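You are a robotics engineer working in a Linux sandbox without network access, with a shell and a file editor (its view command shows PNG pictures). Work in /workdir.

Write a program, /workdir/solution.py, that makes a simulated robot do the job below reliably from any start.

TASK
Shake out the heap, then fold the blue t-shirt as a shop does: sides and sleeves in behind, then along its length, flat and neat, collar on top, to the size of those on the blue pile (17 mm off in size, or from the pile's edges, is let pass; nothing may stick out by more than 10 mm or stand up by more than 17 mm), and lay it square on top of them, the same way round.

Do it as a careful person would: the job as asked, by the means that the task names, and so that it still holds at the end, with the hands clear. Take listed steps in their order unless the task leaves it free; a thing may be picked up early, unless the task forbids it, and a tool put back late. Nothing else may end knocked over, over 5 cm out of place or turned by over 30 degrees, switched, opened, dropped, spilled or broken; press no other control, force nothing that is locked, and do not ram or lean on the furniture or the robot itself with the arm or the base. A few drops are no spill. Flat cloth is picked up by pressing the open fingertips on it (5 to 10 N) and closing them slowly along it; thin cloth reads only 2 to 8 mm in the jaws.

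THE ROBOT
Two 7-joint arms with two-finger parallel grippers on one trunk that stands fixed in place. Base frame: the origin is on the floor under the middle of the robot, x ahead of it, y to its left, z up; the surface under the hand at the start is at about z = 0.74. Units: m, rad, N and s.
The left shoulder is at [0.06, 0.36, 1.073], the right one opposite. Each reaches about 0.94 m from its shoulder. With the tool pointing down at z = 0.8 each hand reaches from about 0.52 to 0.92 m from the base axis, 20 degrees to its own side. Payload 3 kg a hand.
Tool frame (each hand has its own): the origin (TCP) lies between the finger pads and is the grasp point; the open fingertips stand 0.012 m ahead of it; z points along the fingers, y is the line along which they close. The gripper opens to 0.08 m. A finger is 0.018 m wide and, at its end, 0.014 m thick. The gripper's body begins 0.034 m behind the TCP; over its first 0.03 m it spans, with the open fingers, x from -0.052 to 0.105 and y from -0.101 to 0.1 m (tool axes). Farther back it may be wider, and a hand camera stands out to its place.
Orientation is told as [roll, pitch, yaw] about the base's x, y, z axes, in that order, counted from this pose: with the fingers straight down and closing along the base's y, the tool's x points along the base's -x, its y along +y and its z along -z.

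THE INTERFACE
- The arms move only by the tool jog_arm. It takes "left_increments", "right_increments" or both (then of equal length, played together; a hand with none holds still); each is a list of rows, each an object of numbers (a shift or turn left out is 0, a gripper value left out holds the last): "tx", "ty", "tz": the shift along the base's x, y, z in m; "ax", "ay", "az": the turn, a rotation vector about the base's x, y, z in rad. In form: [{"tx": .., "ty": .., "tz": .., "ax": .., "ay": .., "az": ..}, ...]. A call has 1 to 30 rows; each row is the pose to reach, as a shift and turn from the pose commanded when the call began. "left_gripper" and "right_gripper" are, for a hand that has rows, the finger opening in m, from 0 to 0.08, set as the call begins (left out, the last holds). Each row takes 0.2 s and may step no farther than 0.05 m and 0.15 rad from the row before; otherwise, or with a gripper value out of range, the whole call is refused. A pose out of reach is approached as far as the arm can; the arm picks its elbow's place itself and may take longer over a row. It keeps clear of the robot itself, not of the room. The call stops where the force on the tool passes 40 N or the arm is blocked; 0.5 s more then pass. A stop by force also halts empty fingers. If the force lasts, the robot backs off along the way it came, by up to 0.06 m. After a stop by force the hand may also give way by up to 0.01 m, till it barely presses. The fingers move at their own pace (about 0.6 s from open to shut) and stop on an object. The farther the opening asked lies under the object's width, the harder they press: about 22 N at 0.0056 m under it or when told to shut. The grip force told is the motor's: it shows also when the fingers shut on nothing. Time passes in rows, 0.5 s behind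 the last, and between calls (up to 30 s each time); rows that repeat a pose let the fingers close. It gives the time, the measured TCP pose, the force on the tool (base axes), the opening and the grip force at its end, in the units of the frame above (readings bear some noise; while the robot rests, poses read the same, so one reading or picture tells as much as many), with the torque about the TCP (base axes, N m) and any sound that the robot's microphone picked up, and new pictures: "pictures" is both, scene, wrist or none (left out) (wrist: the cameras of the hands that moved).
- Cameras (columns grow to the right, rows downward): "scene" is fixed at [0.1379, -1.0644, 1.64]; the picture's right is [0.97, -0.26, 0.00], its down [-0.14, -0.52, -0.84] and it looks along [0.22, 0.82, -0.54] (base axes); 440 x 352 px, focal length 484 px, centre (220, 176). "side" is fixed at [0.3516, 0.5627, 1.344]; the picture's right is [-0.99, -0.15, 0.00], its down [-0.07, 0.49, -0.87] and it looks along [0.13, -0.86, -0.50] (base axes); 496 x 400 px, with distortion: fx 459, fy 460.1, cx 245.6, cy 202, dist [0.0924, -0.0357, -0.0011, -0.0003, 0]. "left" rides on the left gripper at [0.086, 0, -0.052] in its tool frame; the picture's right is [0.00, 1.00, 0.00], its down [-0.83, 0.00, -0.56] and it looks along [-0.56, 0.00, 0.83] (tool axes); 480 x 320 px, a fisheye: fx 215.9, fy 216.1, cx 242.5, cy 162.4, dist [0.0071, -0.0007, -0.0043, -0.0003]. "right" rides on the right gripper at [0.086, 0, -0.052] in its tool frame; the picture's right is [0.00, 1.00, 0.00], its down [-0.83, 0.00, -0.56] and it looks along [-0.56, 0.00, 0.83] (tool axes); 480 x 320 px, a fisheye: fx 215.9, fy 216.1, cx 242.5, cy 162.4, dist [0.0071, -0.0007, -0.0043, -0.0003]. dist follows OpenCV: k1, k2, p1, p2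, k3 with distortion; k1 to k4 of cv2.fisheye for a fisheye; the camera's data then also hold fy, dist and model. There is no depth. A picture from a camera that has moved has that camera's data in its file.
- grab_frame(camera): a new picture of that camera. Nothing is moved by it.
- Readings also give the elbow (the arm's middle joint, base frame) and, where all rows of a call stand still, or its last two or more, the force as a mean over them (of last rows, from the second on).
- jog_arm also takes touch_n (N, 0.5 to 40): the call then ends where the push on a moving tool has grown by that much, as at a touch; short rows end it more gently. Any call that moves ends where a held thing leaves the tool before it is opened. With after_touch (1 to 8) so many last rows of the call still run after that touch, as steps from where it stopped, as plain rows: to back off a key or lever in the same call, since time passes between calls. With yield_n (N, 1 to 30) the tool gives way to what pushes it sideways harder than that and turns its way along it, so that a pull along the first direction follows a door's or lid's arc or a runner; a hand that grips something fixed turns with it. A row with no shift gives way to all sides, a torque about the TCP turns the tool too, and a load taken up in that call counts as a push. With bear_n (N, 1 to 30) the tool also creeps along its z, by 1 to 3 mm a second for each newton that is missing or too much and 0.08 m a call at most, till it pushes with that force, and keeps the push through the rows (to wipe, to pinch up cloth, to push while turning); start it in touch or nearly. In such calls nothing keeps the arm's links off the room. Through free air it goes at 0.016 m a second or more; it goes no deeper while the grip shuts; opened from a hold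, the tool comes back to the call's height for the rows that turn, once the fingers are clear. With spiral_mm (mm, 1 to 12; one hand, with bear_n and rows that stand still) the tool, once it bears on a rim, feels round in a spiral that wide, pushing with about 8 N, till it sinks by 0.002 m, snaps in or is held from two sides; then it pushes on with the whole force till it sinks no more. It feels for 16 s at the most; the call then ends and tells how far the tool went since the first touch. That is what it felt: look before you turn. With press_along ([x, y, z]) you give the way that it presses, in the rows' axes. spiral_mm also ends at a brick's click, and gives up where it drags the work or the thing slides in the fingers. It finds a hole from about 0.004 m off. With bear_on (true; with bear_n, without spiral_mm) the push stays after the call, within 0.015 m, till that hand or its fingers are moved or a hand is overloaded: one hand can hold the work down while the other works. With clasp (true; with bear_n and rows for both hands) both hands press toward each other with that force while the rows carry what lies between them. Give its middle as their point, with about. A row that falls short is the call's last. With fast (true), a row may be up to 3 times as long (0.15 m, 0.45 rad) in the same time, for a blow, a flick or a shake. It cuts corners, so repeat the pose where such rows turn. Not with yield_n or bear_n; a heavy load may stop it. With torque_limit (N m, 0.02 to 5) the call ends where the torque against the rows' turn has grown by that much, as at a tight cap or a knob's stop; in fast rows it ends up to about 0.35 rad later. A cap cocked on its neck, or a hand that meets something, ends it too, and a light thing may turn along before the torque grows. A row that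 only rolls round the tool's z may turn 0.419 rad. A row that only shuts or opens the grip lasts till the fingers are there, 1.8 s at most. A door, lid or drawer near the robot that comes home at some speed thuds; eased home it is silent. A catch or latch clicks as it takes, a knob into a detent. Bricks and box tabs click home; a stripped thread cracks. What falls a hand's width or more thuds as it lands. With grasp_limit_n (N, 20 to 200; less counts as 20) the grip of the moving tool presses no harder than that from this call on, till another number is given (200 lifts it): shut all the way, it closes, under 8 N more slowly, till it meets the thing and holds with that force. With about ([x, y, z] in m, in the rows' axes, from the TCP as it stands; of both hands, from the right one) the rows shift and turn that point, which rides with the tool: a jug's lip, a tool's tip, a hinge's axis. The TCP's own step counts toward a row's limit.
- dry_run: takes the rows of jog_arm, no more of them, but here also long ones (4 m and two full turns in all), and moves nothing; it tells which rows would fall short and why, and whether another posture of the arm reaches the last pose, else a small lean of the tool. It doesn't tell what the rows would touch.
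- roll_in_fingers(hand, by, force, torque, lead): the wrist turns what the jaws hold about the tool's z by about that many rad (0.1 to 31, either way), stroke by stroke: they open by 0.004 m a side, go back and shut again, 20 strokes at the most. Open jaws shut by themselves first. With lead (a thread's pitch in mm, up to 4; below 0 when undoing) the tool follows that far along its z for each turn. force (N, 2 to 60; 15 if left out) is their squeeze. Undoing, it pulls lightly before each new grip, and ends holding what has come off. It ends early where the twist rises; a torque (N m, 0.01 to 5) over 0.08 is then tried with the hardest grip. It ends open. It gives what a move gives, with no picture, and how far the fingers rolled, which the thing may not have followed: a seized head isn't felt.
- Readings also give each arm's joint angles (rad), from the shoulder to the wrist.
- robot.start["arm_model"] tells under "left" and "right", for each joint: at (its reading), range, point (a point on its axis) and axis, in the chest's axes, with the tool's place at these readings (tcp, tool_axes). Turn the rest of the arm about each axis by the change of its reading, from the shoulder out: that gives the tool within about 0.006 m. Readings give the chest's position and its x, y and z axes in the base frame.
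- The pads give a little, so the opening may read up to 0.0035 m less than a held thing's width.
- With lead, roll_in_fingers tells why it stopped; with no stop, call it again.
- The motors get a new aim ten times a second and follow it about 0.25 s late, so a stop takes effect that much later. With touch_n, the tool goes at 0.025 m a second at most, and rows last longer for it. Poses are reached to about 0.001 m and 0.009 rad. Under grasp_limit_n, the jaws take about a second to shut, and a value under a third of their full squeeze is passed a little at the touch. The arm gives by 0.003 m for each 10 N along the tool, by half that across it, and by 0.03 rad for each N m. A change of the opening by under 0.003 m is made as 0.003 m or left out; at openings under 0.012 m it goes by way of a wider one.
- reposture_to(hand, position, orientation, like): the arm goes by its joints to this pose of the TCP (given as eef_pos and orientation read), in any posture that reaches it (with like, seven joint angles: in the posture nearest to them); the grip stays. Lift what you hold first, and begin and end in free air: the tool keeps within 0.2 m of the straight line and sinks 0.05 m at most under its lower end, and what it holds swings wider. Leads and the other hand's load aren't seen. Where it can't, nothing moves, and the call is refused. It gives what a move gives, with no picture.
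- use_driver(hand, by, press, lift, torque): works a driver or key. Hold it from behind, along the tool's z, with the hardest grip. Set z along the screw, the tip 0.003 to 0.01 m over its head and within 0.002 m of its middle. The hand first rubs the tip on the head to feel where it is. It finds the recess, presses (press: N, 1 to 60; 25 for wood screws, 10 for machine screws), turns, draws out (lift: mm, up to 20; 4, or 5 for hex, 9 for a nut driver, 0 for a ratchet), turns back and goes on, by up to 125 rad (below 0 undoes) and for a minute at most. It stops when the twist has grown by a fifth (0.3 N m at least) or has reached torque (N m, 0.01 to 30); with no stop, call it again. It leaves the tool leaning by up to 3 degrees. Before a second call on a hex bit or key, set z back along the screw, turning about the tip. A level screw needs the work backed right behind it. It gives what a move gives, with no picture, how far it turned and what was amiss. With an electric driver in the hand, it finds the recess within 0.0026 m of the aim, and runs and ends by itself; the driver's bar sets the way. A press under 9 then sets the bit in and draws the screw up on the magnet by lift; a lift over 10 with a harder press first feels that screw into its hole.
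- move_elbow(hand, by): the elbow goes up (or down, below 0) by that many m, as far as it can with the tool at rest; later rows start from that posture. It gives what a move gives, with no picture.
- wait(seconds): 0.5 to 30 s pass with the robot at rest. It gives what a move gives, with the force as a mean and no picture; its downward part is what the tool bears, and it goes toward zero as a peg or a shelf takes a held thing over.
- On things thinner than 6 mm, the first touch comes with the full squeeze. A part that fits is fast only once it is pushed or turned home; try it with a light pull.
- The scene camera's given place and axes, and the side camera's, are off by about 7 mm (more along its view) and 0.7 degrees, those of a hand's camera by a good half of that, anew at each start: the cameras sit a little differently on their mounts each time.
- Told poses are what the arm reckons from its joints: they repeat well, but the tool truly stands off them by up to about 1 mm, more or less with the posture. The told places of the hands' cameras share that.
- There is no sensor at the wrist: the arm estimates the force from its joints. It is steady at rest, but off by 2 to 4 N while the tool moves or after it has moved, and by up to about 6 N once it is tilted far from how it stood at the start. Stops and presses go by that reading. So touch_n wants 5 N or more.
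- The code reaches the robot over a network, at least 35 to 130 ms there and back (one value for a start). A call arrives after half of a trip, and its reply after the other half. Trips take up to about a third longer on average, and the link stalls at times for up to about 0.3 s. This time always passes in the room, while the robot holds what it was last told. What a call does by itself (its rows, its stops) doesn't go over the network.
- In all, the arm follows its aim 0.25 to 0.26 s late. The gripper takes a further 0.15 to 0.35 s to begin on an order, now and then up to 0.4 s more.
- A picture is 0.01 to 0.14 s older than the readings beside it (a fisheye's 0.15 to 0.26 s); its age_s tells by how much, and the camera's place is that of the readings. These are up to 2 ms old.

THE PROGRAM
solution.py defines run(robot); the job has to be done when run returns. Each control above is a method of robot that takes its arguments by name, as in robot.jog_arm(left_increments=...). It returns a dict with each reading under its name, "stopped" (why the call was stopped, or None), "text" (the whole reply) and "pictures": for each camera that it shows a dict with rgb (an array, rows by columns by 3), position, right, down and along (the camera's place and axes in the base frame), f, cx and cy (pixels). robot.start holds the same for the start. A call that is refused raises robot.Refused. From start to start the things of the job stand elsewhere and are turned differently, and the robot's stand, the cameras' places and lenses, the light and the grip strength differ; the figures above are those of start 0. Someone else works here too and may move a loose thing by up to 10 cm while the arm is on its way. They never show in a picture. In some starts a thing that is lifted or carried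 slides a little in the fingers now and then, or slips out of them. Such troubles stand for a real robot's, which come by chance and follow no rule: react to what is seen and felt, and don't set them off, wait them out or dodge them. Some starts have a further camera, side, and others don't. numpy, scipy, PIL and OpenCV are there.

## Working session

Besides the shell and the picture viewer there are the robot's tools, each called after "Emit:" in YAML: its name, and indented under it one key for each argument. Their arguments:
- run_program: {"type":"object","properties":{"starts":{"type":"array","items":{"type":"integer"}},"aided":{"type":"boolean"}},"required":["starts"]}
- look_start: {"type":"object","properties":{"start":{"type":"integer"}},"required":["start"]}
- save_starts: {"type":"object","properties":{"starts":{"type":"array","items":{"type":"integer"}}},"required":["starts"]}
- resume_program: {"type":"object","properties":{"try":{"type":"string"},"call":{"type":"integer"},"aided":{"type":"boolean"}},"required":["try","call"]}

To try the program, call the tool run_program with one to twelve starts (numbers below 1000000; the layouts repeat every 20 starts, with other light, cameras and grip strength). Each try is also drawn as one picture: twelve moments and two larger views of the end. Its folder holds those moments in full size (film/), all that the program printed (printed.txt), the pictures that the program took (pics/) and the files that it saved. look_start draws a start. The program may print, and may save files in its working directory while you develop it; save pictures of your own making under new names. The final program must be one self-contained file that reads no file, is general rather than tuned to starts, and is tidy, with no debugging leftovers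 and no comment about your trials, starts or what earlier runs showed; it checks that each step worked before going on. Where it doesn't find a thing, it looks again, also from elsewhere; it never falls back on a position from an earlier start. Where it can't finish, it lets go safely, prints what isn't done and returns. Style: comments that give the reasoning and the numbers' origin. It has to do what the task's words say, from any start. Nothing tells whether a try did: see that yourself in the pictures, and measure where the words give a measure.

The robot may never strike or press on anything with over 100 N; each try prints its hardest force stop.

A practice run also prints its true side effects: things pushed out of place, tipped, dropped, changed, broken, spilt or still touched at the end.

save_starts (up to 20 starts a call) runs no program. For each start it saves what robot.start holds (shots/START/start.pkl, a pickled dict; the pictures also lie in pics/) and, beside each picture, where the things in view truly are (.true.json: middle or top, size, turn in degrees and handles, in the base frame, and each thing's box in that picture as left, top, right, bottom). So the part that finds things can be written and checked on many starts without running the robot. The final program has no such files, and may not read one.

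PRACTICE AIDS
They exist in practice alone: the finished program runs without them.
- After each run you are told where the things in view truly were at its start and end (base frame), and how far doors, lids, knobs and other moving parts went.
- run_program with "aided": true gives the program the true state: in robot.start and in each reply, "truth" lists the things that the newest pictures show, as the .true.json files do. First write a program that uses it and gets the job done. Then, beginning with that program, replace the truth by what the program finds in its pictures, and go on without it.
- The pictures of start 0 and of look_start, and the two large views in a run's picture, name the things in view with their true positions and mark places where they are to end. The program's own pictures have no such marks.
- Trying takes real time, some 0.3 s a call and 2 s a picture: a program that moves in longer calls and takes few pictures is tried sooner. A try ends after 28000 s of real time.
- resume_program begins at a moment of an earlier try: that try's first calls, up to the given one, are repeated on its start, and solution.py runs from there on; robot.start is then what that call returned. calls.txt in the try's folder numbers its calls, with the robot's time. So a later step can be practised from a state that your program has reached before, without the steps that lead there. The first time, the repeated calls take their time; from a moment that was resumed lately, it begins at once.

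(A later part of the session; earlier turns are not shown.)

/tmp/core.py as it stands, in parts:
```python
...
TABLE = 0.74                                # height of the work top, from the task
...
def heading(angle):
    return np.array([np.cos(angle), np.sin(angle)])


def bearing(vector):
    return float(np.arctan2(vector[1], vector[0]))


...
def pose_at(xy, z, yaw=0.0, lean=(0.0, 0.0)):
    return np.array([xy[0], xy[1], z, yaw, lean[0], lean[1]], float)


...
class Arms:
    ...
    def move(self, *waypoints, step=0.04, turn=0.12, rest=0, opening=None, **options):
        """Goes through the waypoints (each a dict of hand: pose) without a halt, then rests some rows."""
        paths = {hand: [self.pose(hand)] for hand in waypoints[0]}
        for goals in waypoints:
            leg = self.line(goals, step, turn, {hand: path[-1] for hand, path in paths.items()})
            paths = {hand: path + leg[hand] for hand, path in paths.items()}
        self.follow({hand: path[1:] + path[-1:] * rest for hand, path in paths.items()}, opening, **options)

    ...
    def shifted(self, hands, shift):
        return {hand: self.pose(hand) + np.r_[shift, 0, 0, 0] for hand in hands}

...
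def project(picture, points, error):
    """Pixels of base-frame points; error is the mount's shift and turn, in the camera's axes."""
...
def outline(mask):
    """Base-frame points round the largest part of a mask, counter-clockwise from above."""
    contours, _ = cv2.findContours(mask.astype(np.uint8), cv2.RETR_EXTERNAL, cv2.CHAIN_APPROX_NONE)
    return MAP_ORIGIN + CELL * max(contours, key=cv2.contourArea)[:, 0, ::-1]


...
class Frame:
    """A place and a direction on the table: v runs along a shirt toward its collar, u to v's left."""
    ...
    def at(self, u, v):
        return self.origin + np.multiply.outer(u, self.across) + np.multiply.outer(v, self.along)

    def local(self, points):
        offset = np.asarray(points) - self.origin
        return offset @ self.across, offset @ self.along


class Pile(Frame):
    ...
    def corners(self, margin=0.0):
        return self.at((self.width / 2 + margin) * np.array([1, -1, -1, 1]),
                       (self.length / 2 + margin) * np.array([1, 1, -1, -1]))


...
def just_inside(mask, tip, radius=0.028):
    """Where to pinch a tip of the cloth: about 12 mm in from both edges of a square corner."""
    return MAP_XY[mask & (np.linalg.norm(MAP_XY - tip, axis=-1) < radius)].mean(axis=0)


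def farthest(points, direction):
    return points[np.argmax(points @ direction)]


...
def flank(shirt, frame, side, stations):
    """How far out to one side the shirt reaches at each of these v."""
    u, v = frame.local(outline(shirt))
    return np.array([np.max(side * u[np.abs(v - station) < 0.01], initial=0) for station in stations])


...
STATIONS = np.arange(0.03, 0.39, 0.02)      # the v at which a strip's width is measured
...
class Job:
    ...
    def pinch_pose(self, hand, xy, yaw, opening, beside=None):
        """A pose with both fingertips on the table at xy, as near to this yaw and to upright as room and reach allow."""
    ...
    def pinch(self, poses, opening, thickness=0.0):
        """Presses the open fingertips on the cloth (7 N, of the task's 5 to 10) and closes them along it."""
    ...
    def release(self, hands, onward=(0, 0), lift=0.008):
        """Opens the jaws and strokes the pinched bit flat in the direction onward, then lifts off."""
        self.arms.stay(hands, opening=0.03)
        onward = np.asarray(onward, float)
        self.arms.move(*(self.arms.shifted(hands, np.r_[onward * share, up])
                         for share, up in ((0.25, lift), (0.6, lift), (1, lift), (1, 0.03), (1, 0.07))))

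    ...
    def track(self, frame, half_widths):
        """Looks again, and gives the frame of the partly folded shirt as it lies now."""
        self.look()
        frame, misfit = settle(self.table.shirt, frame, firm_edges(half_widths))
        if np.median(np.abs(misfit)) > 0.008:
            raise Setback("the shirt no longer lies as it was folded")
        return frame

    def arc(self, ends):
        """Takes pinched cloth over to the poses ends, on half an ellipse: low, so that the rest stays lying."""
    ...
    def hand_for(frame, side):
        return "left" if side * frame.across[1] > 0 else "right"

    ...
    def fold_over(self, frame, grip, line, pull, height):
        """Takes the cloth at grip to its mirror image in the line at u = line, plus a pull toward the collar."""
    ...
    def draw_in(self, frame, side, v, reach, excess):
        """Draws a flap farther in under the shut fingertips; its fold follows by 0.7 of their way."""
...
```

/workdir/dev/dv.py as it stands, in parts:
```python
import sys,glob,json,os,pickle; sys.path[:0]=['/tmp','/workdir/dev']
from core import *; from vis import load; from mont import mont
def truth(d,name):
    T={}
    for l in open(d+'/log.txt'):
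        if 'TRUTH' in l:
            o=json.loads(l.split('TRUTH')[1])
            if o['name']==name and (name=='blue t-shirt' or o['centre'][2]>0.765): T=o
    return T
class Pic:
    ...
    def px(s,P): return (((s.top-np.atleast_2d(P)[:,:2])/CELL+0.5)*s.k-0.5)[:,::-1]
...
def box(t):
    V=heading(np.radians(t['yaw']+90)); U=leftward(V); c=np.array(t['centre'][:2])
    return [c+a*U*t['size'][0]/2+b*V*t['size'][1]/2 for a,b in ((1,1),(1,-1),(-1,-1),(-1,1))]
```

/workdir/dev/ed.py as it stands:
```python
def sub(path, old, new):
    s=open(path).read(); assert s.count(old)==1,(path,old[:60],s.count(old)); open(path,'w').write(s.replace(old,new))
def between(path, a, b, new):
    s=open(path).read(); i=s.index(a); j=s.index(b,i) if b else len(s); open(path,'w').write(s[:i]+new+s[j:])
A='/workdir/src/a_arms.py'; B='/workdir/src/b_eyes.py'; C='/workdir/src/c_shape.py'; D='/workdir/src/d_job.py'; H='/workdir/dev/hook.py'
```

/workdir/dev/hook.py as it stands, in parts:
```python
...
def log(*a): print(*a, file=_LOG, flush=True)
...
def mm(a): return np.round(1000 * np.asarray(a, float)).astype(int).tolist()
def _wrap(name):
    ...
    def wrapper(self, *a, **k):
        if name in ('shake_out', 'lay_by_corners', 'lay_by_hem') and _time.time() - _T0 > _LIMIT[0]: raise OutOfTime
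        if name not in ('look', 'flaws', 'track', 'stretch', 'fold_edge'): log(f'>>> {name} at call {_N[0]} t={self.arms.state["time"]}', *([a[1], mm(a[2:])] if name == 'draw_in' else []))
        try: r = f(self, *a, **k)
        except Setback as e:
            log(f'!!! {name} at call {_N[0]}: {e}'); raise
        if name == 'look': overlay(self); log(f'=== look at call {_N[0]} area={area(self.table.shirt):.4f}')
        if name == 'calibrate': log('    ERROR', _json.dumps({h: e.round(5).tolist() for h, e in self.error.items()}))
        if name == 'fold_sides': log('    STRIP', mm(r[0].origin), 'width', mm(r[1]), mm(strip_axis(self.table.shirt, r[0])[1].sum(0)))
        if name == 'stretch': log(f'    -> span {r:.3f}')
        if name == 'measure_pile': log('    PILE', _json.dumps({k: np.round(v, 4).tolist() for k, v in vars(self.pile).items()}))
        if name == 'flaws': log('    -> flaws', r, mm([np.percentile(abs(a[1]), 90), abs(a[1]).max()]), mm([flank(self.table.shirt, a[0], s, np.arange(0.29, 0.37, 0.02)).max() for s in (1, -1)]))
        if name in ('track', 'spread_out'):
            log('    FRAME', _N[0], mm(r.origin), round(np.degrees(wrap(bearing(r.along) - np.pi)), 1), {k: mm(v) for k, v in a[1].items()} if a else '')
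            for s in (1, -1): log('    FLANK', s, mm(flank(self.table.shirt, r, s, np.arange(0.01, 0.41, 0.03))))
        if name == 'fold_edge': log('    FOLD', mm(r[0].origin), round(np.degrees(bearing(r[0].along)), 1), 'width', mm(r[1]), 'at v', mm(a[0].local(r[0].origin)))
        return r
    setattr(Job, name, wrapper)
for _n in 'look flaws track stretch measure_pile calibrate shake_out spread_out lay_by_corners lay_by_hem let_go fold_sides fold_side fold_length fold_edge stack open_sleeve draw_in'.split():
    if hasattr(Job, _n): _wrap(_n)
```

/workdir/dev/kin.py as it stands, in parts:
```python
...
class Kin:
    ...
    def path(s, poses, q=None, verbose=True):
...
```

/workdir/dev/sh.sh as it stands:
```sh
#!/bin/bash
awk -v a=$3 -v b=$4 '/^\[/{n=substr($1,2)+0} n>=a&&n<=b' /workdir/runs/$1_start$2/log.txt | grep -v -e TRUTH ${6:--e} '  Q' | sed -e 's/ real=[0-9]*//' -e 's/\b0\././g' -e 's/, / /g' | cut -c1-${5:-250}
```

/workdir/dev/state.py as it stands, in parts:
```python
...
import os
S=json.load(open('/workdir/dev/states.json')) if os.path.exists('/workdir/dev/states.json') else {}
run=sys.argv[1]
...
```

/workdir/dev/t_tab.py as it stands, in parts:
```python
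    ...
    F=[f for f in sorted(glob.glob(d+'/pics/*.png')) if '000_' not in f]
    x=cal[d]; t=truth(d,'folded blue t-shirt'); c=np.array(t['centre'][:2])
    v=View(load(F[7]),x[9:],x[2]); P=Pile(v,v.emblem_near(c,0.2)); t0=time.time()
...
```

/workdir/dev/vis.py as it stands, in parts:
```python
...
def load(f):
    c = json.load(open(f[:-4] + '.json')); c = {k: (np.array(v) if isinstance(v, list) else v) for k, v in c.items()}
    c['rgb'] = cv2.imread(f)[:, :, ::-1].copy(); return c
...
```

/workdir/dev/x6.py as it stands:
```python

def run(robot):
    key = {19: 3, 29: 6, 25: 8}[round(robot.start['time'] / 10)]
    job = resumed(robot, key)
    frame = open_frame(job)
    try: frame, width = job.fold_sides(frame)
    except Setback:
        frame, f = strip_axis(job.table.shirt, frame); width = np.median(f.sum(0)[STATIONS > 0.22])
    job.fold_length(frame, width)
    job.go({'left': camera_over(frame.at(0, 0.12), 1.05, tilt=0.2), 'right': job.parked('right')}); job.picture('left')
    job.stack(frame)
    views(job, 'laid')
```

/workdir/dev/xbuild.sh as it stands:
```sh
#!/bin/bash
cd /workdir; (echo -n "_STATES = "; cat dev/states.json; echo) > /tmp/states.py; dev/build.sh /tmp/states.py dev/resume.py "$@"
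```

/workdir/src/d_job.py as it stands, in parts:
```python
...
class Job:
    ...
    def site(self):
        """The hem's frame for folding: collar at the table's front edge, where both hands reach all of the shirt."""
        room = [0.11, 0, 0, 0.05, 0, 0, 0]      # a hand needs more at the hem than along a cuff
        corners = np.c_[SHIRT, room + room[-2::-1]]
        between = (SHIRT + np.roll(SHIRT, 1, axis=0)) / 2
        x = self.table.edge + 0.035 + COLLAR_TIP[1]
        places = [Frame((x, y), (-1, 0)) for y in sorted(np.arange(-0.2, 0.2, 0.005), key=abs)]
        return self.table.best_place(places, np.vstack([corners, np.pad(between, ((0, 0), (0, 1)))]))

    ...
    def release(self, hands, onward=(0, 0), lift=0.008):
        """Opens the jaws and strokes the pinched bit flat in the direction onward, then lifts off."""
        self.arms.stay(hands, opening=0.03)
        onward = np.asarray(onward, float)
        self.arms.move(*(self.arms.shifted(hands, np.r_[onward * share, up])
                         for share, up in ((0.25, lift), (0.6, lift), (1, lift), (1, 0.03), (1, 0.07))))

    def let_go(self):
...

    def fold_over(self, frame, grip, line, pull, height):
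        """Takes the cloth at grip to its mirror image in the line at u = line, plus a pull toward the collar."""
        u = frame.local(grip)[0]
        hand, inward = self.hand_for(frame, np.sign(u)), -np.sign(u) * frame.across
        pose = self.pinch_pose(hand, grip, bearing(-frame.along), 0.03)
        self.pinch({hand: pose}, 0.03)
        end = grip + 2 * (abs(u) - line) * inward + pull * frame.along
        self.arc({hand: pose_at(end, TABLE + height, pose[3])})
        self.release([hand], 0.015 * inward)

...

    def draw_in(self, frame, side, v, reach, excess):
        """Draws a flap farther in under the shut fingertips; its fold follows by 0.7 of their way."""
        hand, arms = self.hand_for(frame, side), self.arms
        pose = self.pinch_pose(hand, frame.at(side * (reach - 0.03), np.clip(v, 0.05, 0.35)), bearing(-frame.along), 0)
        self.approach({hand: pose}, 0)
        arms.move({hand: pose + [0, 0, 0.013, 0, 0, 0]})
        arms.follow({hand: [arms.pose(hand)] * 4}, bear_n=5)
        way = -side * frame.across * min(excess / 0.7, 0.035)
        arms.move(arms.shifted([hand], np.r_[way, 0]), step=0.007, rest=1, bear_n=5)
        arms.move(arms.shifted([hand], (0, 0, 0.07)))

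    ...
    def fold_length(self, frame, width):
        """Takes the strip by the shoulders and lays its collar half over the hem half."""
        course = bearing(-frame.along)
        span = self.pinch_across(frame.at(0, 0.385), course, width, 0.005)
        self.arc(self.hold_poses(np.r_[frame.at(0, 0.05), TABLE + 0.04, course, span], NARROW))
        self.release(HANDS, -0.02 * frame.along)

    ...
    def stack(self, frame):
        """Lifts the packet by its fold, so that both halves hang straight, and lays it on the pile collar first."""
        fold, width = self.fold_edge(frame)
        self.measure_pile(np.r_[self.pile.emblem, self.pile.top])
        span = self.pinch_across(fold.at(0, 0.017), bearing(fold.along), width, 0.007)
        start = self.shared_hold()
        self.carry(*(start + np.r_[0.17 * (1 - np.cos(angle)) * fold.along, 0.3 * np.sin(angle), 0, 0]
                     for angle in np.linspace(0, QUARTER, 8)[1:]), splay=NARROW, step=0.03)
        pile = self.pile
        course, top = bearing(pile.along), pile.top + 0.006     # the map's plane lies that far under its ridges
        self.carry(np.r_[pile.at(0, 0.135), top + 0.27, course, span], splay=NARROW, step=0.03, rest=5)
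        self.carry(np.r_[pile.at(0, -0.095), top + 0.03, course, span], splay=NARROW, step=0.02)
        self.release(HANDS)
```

```bash
cd /workdir; cat > dev/onpile.py <<'E'
import sys; sys.path[:0]=['/tmp','/workdir/dev']
from dv import *
def info(d):
    E=P=None
    for l in open(d+'/log.txt'):
        if 'ERROR' in l: E=json.loads(l.split('ERROR')[1])
        if 'PILE' in l: P=json.loads(l.split('PILE')[1])
    if E is None: E=json.load(open('/workdir/dev/states.json'))[d.split('start')[1]]['error']
    return {h:np.array(v) for h,v in E.items()},Frame(P['origin'],P['along']),P
def ortho(pic,err,fr,z,half=0.16,res=0.0008):
    g=np.arange(-half,half,res); U,V=np.meshgrid(-g,-g)
    uv=project(pic,np.dstack([fr.at(U,V),np.full(U.shape,z)]),err).astype(np.float32)
    im=cv2.remap(pic['rgb'],uv,None,cv2.INTER_CUBIC)[...,::-1].copy()
    return im,(lambda u,v:(int(round((half-u)/res)),int(round((half-v)/res))))
def top(d,f):
    E,fr,P=info(d); im,px=ortho(load(f),E['right' if 'right' in f else 'left'],fr,0.795)
    T=truth(d,'folded blue t-shirt'); b=np.array([px(*fr.local(p)) for p in box(T)]); cv2.polylines(im,[b],True,(0,255,0),1)
    S=truth(d,'blue t-shirt'); tf=Frame(T['centre'][:2],heading(np.radians(T['yaw']+90)))
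    for c in S['corners']: cv2.circle(im,px(*fr.local(c[:2])),2,(0,0,255),-1)
    u,v=tf.local(np.array(S['corners'])[:,:2])
    print(d[-12:],'top',S['top_z'],'corners u,v',np.round(1000*np.c_[u,v]).astype(int).tolist(),'neck',np.round(1000*np.array(tf.local(S['neck'][:2]))),'centre',np.round(1000*np.array(tf.local(S['centre'][:2]))),S['centre'][2])
    cv2.putText(im,d[-12:]+' %.3f'%S['top_z'],(2,12),0,0.45,(0,255,255),1)
    return im
def side(f,h=400):
    im=cv2.imread(f)[40:200,120:360][::-1,::-1]; return cv2.resize(im,None,fx=h/160,fy=h/160,interpolation=cv2.INTER_CUBIC)
E
python3 - <<'E'
import sys; sys.path[:0]=['/tmp','/workdir/dev']
from onpile import *
d='/workdir/runs/026_start6'; E,fr,P=info(d)
a=top(d,d+'/pics/292_right.png'); b=side(d+'/pics/295_left.png')
c,_=ortho(load(d+'/pics/269_left.png'),E['left'],Frame((0.67,0.05),(1,0)),0.755)
e,_=ortho(load(d+'/pics/257_left.png'),E['left'],Frame((0.55,0.05),(1,0)),0.75,0.24,0.0012)
row=np.hstack([e,c,a,b]); k=cv2.imread('/workdir/view/corners.png'); k=cv2.resize(k,(row.shape[1],k.shape[0]*row.shape[1]//k.shape[1]),interpolation=cv2.INTER_AREA)
cv2.imwrite('/workdir/view/m.png',np.vstack([row,k]))
E
dev/sh.sh 026 6 51 57 170
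```

```text
s/026_start6 top 0.818 corners u,v [[-89, -114], [-91, 70], [103, 80], [92, -113]] neck [18. 84.] centre [  3. -23.] 0.796
[51] go<approach<pinch  t=362.5 L[.473 .274 .93 1.548 .004 .082] w=.0298 F=[.0 .4 .8] R[.45 -.42 1.08 -.005 -.003 .005] w=.0301 F=[.0 .5 -.4] 
[52] pinch<fold_over<fold_side  t=364.0 L[.473 .273 .759 1.548 -.003 .073] w=.0298 F=[-2.6 -.2 1.9] 
[53] pinch<fold_over<fold_side  t=365.4 L[.473 .274 .755 1.548 -.005 .075] w=.0301 F=[-2.5 1.1 6.9] 
[54] pinch<fold_over<fold_side  t=370.9 L[.472 .274 .755 1.555 -.002 .075] w=.0034 F=[-1.1 1.4 6.8] 
[55] arc<fold_over<fold_side  t=374.9 L[.449 .034 .78 1.552 -.004 .005] w=.0034 F=[-.6 .9 .3] 
[56] release<fold_over<fold_side  t=376.2 L[.449 .034 .78 1.552 -.002 .005] w=.0295 F=[-.7 .6 .3] 
[57] release<fold_over<fold_side  t=378.0 L[.449 .018 .851 1.553 -.002 .005] w=.0295 F=[-.6 .9 .5] 
```

View /workdir/view/m.png

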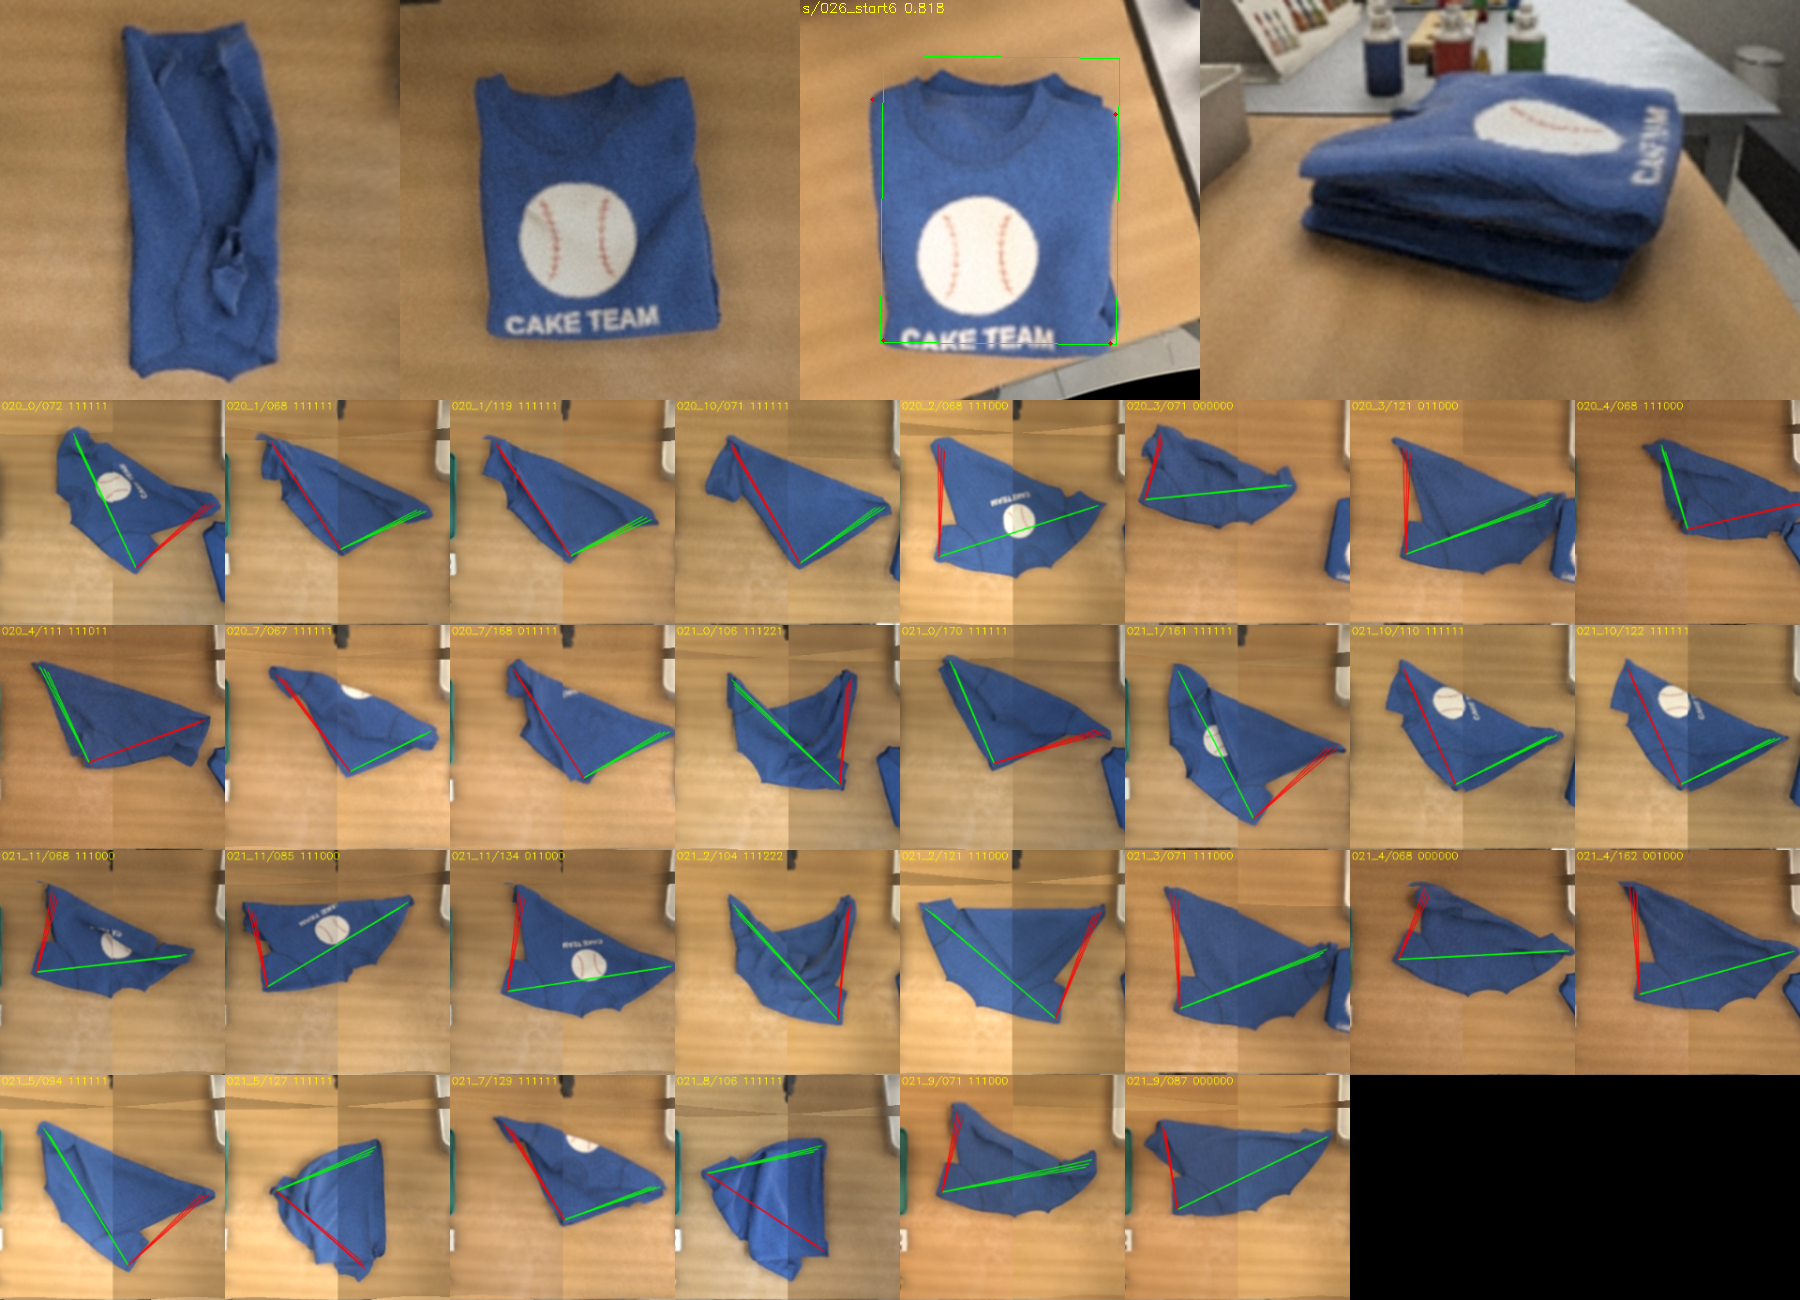

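```bash
cd /workdir; python3 - <<'E'
import json,glob
seen=set()
for f in sorted(glob.glob('shots/6/pics/*.true.json')+glob.glob('shots/6/*.true.json')):
    t=json.load(open(f)); t=t['things'] if isinstance(t,dict) else t
    for o in t:
        k=(o['name'],tuple(o.get('centre',[])))
        if k not in seen and o.get('centre',[0,0])[1]>0.2: seen.add(k); print({a:b for a,b in o.items() if a in('name','centre','size','yaw','top_z','foot_top_z')})
E
python3 - <<'E'
import cv2,numpy as np
a=cv2.imread('/workdir/start0/pics/000_scene.png'); b=cv2.imread('/workdir/runs/026_start6/film/11_450s.png') if 0 else None
import glob
b=cv2.imread(sorted(glob.glob('/workdir/runs/026_start6/film/*'))[-1]); print(b.shape)
h=420; cv2.imwrite('/workdir/view/m.png',np.hstack([cv2.resize(i,(i.shape[1]*h//i.shape[0],h)) for i in (a,b)]))
E
```

```text
(400, 640, 3)
```

View /workdir/view/m.png

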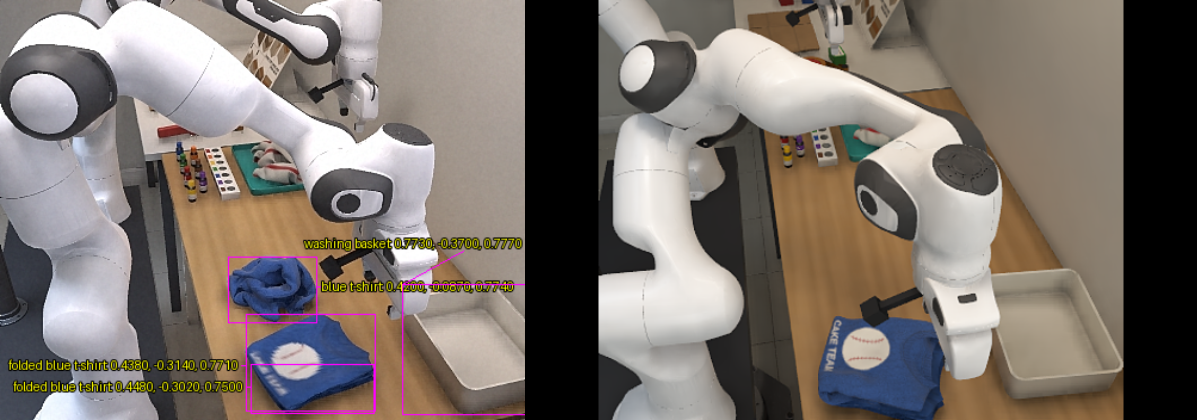

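```bash
cd /workdir; ls shots | head -30 | tr '\n' ' '; python3 - <<'E'
import json,glob
seen=set()
for f in sorted(glob.glob('/workdir/shots/**/*.true.json',recursive=True)):
    t=json.load(open(f)); t=t['things'] if isinstance(t,dict) else t
    for o in t:
        k=o['name']
        if k not in seen and o.get('centre',[0,0])[1]>0.2: seen.add(k); print(f[15:18],{a:b for a,b in o.items() if a in('name','centre','size','yaw','top_z','foot_top_z')})
E
```

```text
0 1 10 11 12 13 14 15 16 17 18 19 2 3 4 5 6 7 8 9 1/p {'name': 'small dropper bottle', 'centre': [0.358, 0.369, 0.773], 'size': [0.024, 0.024, 0.066], 'yaw': -115.0, 'foot_top_z': [0.74, 0.806]}
15/ {'name': 'striped tea towel', 'centre': [0.607, 0.504, 0.767], 'top_z': 0.819}
15/ {'name': 'towel tray', 'centre': [0.593, 0.495, 0.752], 'size': [0.3, 0.225, 0.025], 'yaw': -90.0, 'foot_top_z': [0.74, 0.765]}
16/ {'name': 'colour holder', 'centre': [0.418, 0.495, 0.753], 'size': [0.3, 0.056, 0.025], 'yaw': -90.0, 'foot_top_z': [0.74, 0.765]}
```

```bash
cd /workdir; python3 - <<'E'
import sys; sys.path.insert(0,'/workdir/dev')
from ed import *
between(D,'    def fold_over(','    def draw_in(','''    def fold_over(self, frame, grips, line, pull, height, stroke):
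        """Takes the cloth to its mirror image in the line at u = line, plus a pull toward the collar.

        Of the grips it takes the first where the jaws can close square to the fold: a ridge that is
        pinched up the other way is too stiff to turn over.
        """
        side = np.sign(frame.local(grips[0])[0])
        hand, inward, yaw = self.hand_for(frame, side), -side * frame.across, bearing(-frame.along)
        pose = min((self.pinch_pose(hand, grip, yaw, 0.03) for grip in grips),
                   key=lambda pose: max(abs(np.sin(pose[3] - yaw)), 0.6))
        self.pinch({hand: pose}, 0.03)
        end = pose[:2] + 2 * (abs(frame.local(pose[:2])[0]) - line) * inward + pull * frame.along
        self.arc({hand: pose_at(end, TABLE + height, pose[3])})
        self.release([hand], stroke * inward)

    def fold_side(self, frame, side, half_widths):
        """Folds in one side, by its hem corner and then by its sleeve; gives the shirt's frame after that.

        The pinch takes up cloth, which brings a fold some 0.009 m inside the line that the hand is
        mirrored in. That is left so at the hem, which then hides under the collar half. Pulling the
        sleeve toward the collar keeps the side seam taut, and so the fold straight.
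        """
        outward = side * frame.across
        corner = farthest(outline(self.table.shirt), outward - frame.along)
        self.fold_over(frame, [just_inside(self.table.shirt, corner)], self.width / 2, 0.01, 0.028, 0.015)
        frame = self.track(frame, half_widths)
        line = self.width / 2 + 0.009
        if -side in half_widths:    # the second fold makes up for what the first has missed by
            missed = np.median(flank(self.table.shirt, frame, -side, STATIONS[STATIONS > 0.22])) - self.width / 2
            line -= np.clip(missed, -0.008, 0.008)
        # Held by its middle, the sleeve ends turned back on itself and clear of the other one.
        self.fold_over(frame, [frame.at(side * u, 0.305) for u in (0.18, 0.17, 0.16)], line, 0.018, 0.03, 0)
        return self.track(frame, half_widths)

''')
sub(D,"room = [0.11, 0, 0, 0.05, 0, 0, 0] ","room = [0.095, 0, 0, 0.05, 0, 0, 0]")
sub(D,"frame.at(0, 0.05), TABLE + 0.04","frame.at(0, 0.034), TABLE + 0.04")
sub(D,"pile.at(0, -0.095)","pile.at(0, -0.089)")
sub(D,'''        onward = np.asarray(onward, float)
        self.arms.move(*(self.arms.shifted(hands, np.r_[onward * share, up])
                         for share, up in ((0.25, lift), (0.6, lift), (1, lift), (1, 0.03), (1, 0.07))))
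''','''        stroke = [(0.25, lift), (0.6, lift), (1, lift)] if np.any(onward) else []
        self.arms.move(*(self.arms.shifted(hands, np.r_[np.multiply(onward, share), up])
                         for share, up in stroke + [(1, 0.012), (1, 0.03), (1, 0.07)]))
''')
sub(H,"        if name == 'stretch':","        if name == 'fold_over': log('    OVER line', mm(a[2]))\n        if name == 'stretch':")
sub(H,"open_sleeve draw_in","open_sleeve draw_in fold_over")
sub(H,"'stretch', 'fold_edge')","'stretch', 'fold_edge', 'fold_over')")
E
dev/xbuild.sh dev/x6.py; cat > dev/show6.py <<'E'
import sys; sys.path[:0]=['/tmp','/workdir/dev']
from onpile import *
import re
rows=[]
for d in sys.argv[1:]:
    d='/workdir/runs/'+d; E,fr,P=info(d); L=open(d+'/log.txt').read()
    snaps=re.findall(r'^\[(\d+)\] snap (\w+) ?(\S*)',L,re.M); fs=sorted(glob.glob(d+'/pics/*.png'))[-len(snaps):]
    n=int(re.findall(r'>>> fold_length at call (\d+)',L)[-1]); k=max(i for i,s in enumerate(snaps) if int(s[0])<=n and s[1]=='left')
    o=np.array(eval(re.findall(r'STRIP (\[[^]]*\])',L)[-1]))/1000
    e,_=ortho(load(fs[k]),E['left'],Frame(o-[0.21,0],(1,0)),0.75,0.24,0.0012)
    k=min(i for i,s in enumerate(snaps) if int(s[0])>n and s[1]=='left')
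    c,_=ortho(load(fs[k]),E['left'],Frame(o-[0.09,0],(1,0)),0.755)
    rows.append(np.hstack([e,c,top(d,fs[-2]),side(fs[-1])]))
im=np.vstack(rows); cv2.imwrite('/workdir/view/m.png',im if len(rows)<3 else cv2.resize(im,None,fx=0.6,fy=0.6,interpolation=cv2.INTER_AREA))
E
```

```text
(no output)
```

Emit:
resume_program:
  try: "021_start6"
  call: 155
  aided: true

```text
start 6: the program ran to its end; ended at 450 s after 99 calls; force stops 0; side effects: none; picture: runs/027_start6/film.png
truly, at the start (base frame, m): blue t-shirt middle [0.42, -0.087, 0.774], its own corners (two of the hem, then the upper outer ends) [[0.409, -0.121, 0.741], [0.398, -0.063, 0.742], [0.411, 0.025, 0.741], [0.463, -0.14, 0.741]], the middle of its top edge [0.415, -0.063, 0.797], 18% lying open; folded blue t-shirt middle [0.424, -0.343, 0.771], turned -109.0 degrees; folded blue t-shirt middle [0.433, -0.341, 0.75], turned -112.0 degrees; washing basket middle [0.755, -0.323, 0.777], turned -96.0 degrees; icing bottle middle [0.548, -0.59, 0.791], turned -90.0 degrees; icing bottle middle [0.468, -0.59, 0.791], turned -90.0 degrees; icing bottle middle [0.388, -0.59, 0.791], turned -90.0 degrees
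truly, at the end (base frame, m): blue t-shirt middle [0.405, -0.332, 0.798], its own corners (two of the hem, then the upper outer ends) [[0.472, -0.339, 0.8], [0.44, -0.357, 0.797], [0.436, -0.349, 0.787], [0.459, -0.26, 0.793]], the middle of its top edge [0.509, -0.357, 0.783], 26% lying open; small dropper bottle middle [0.348, 0.411, 0.773], turned -65.0 degrees; icing bottle middle [0.468, -0.59, 0.791], turned -90.0 degrees; icing bottle middle [0.388, -0.59, 0.791], turned -90.0 degrees; colour holder middle [0.418, 0.495, 0.753], turned -90.0 degrees; small dropper bottle middle [0.308, 0.453, 0.773], turned -90.0 degrees; icing bottle middle [0.548, -0.59, 0.791], turned -90.0 degrees; small dropper bottle middle [0.308, 0.369, 0.773], turned -115.0 degrees; striped tea towel middle [0.607, 0.504, 0.767], its own corners [[0.62, 0.646, 0.766], [0.542, 0.504, 0.745], [0.688, 0.402, 0.747], [0.677, 0.488, 0.745]], 20% lying open; folded blue t-shirt middle [0.424, -0.343, 0.771], turned -109.0 degrees; towel tray middle [0.593, 0.495, 0.752], turned -90.0 degrees; star nozzle middle [0.438, -0.66, 0.759], turned -90.0 degrees; grass nozzle middle [0.498, -0.66, 0.756], turned -90.0 degrees; folded blue t-shirt middle [0.433, -0.341, 0.75], turned -112.0 degrees; round nozzle middle [0.378, -0.66, 0.758], turned -90.0 degrees
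```

```bash
cd /workdir; d=runs/027_start6; grep -E "FRAME|FLANK|>>>|STRIP|FOLD|!!!|OVER|arc<fold_over" $d/log.txt | cut -c1-150 | tail -n +8; python3 dev/show6.py 027_start6
```

```text
    FLANK -1 [159, 157, 155, 156, 158, 160, 159, 161, 217, 238, 246, 222, 183, 125]
>>> fold_side at call 17 t=302.9
[22] arc<fold_over<fold_side  t=317.2 real=117 R[0.699, 0.019, 0.764, 0.508, -0.007, -0.008] w=0.0031 F=[0.7, 0.2, 1.2] 
    OVER line 91
    FRAME 28 [753, 54] -0.5 {1: 91}
    FLANK 1 [62, 73, 79, 83, 93, 104, 114, 170, 202, 229, 221, 197, 161, 117]
    FLANK -1 [160, 156, 155, 155, 157, 160, 160, 162, 212, 235, 245, 231, 193, 135]
[33] arc<fold_over<fold_side  t=337.1 real=200 R[0.428, 0.037, 0.767, -0.007, -0.003, -0.004] w=0.0025 F=[1.3, 0.2, -0.4] 
    OVER line 100
    FRAME 39 [754, 55] -0.3 {1: 91}
    FLANK 1 [61, 74, 78, 84, 88, 92, 96, 98, 99, 97, 97, 97, 101, 101]
    FLANK -1 [157, 155, 154, 156, 158, 160, 160, 162, 211, 235, 245, 231, 193, 141]
>>> fold_side at call 39 t=342.2
[44] arc<fold_over<fold_side  t=356.7 real=285 L[0.723, 0.094, 0.764, -0.007, -0.005, 0.004] w=0.0037 F=[-0.8, 0.1, 4.3] 
    OVER line 91
    FRAME 50 [757, 68] 0.7 {1: 91, -1: 91}
    FLANK 1 [70, 79, 85, 91, 94, 98, 102, 103, 103, 101, 100, 100, 104, 103]
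    FLANK -1 [78, 85, 91, 97, 106, 114, 122, 129, 201, 227, 222, 202, 170, 125]
[55] arc<fold_over<fold_side  t=377.2 real=394 L[0.433, 0.078, 0.767, -0.515, -0.004, 0.001] w=0.0031 F=[-1.1, 0.8, 1.7] 
    OVER line 92
    FRAME 64 [759, 71] 1.3 {1: 91, -1: 91}
    FLANK 1 [69, 80, 88, 93, 97, 100, 103, 105, 106, 103, 101, 100, 99, 101]
    FLANK -1 [65, 66, 66, 69, 72, 72, 73, 74, 72, 71, 72, 75, 77, 80]
    STRIP [759, 61] width 176 [144, 150, 154, 160, 166, 169, 171, 174, 177, 179, 180, 179, 177, 175, 173, 175, 175, 177]
>>> fold_length at call 64 t=384.2
>>> stack at call 74 t=404.9
    FOLD [565, 50] 6.2 width 174 at v [4, 194]
>>> measure_pile at call 81 t=410.0
s/027_start6 top 0.821 corners u,v [[-81, -109], [-95, 74], [98, 85], [88, -107]] neck [14. 85.] centre [  4. -22.] 0.798
```

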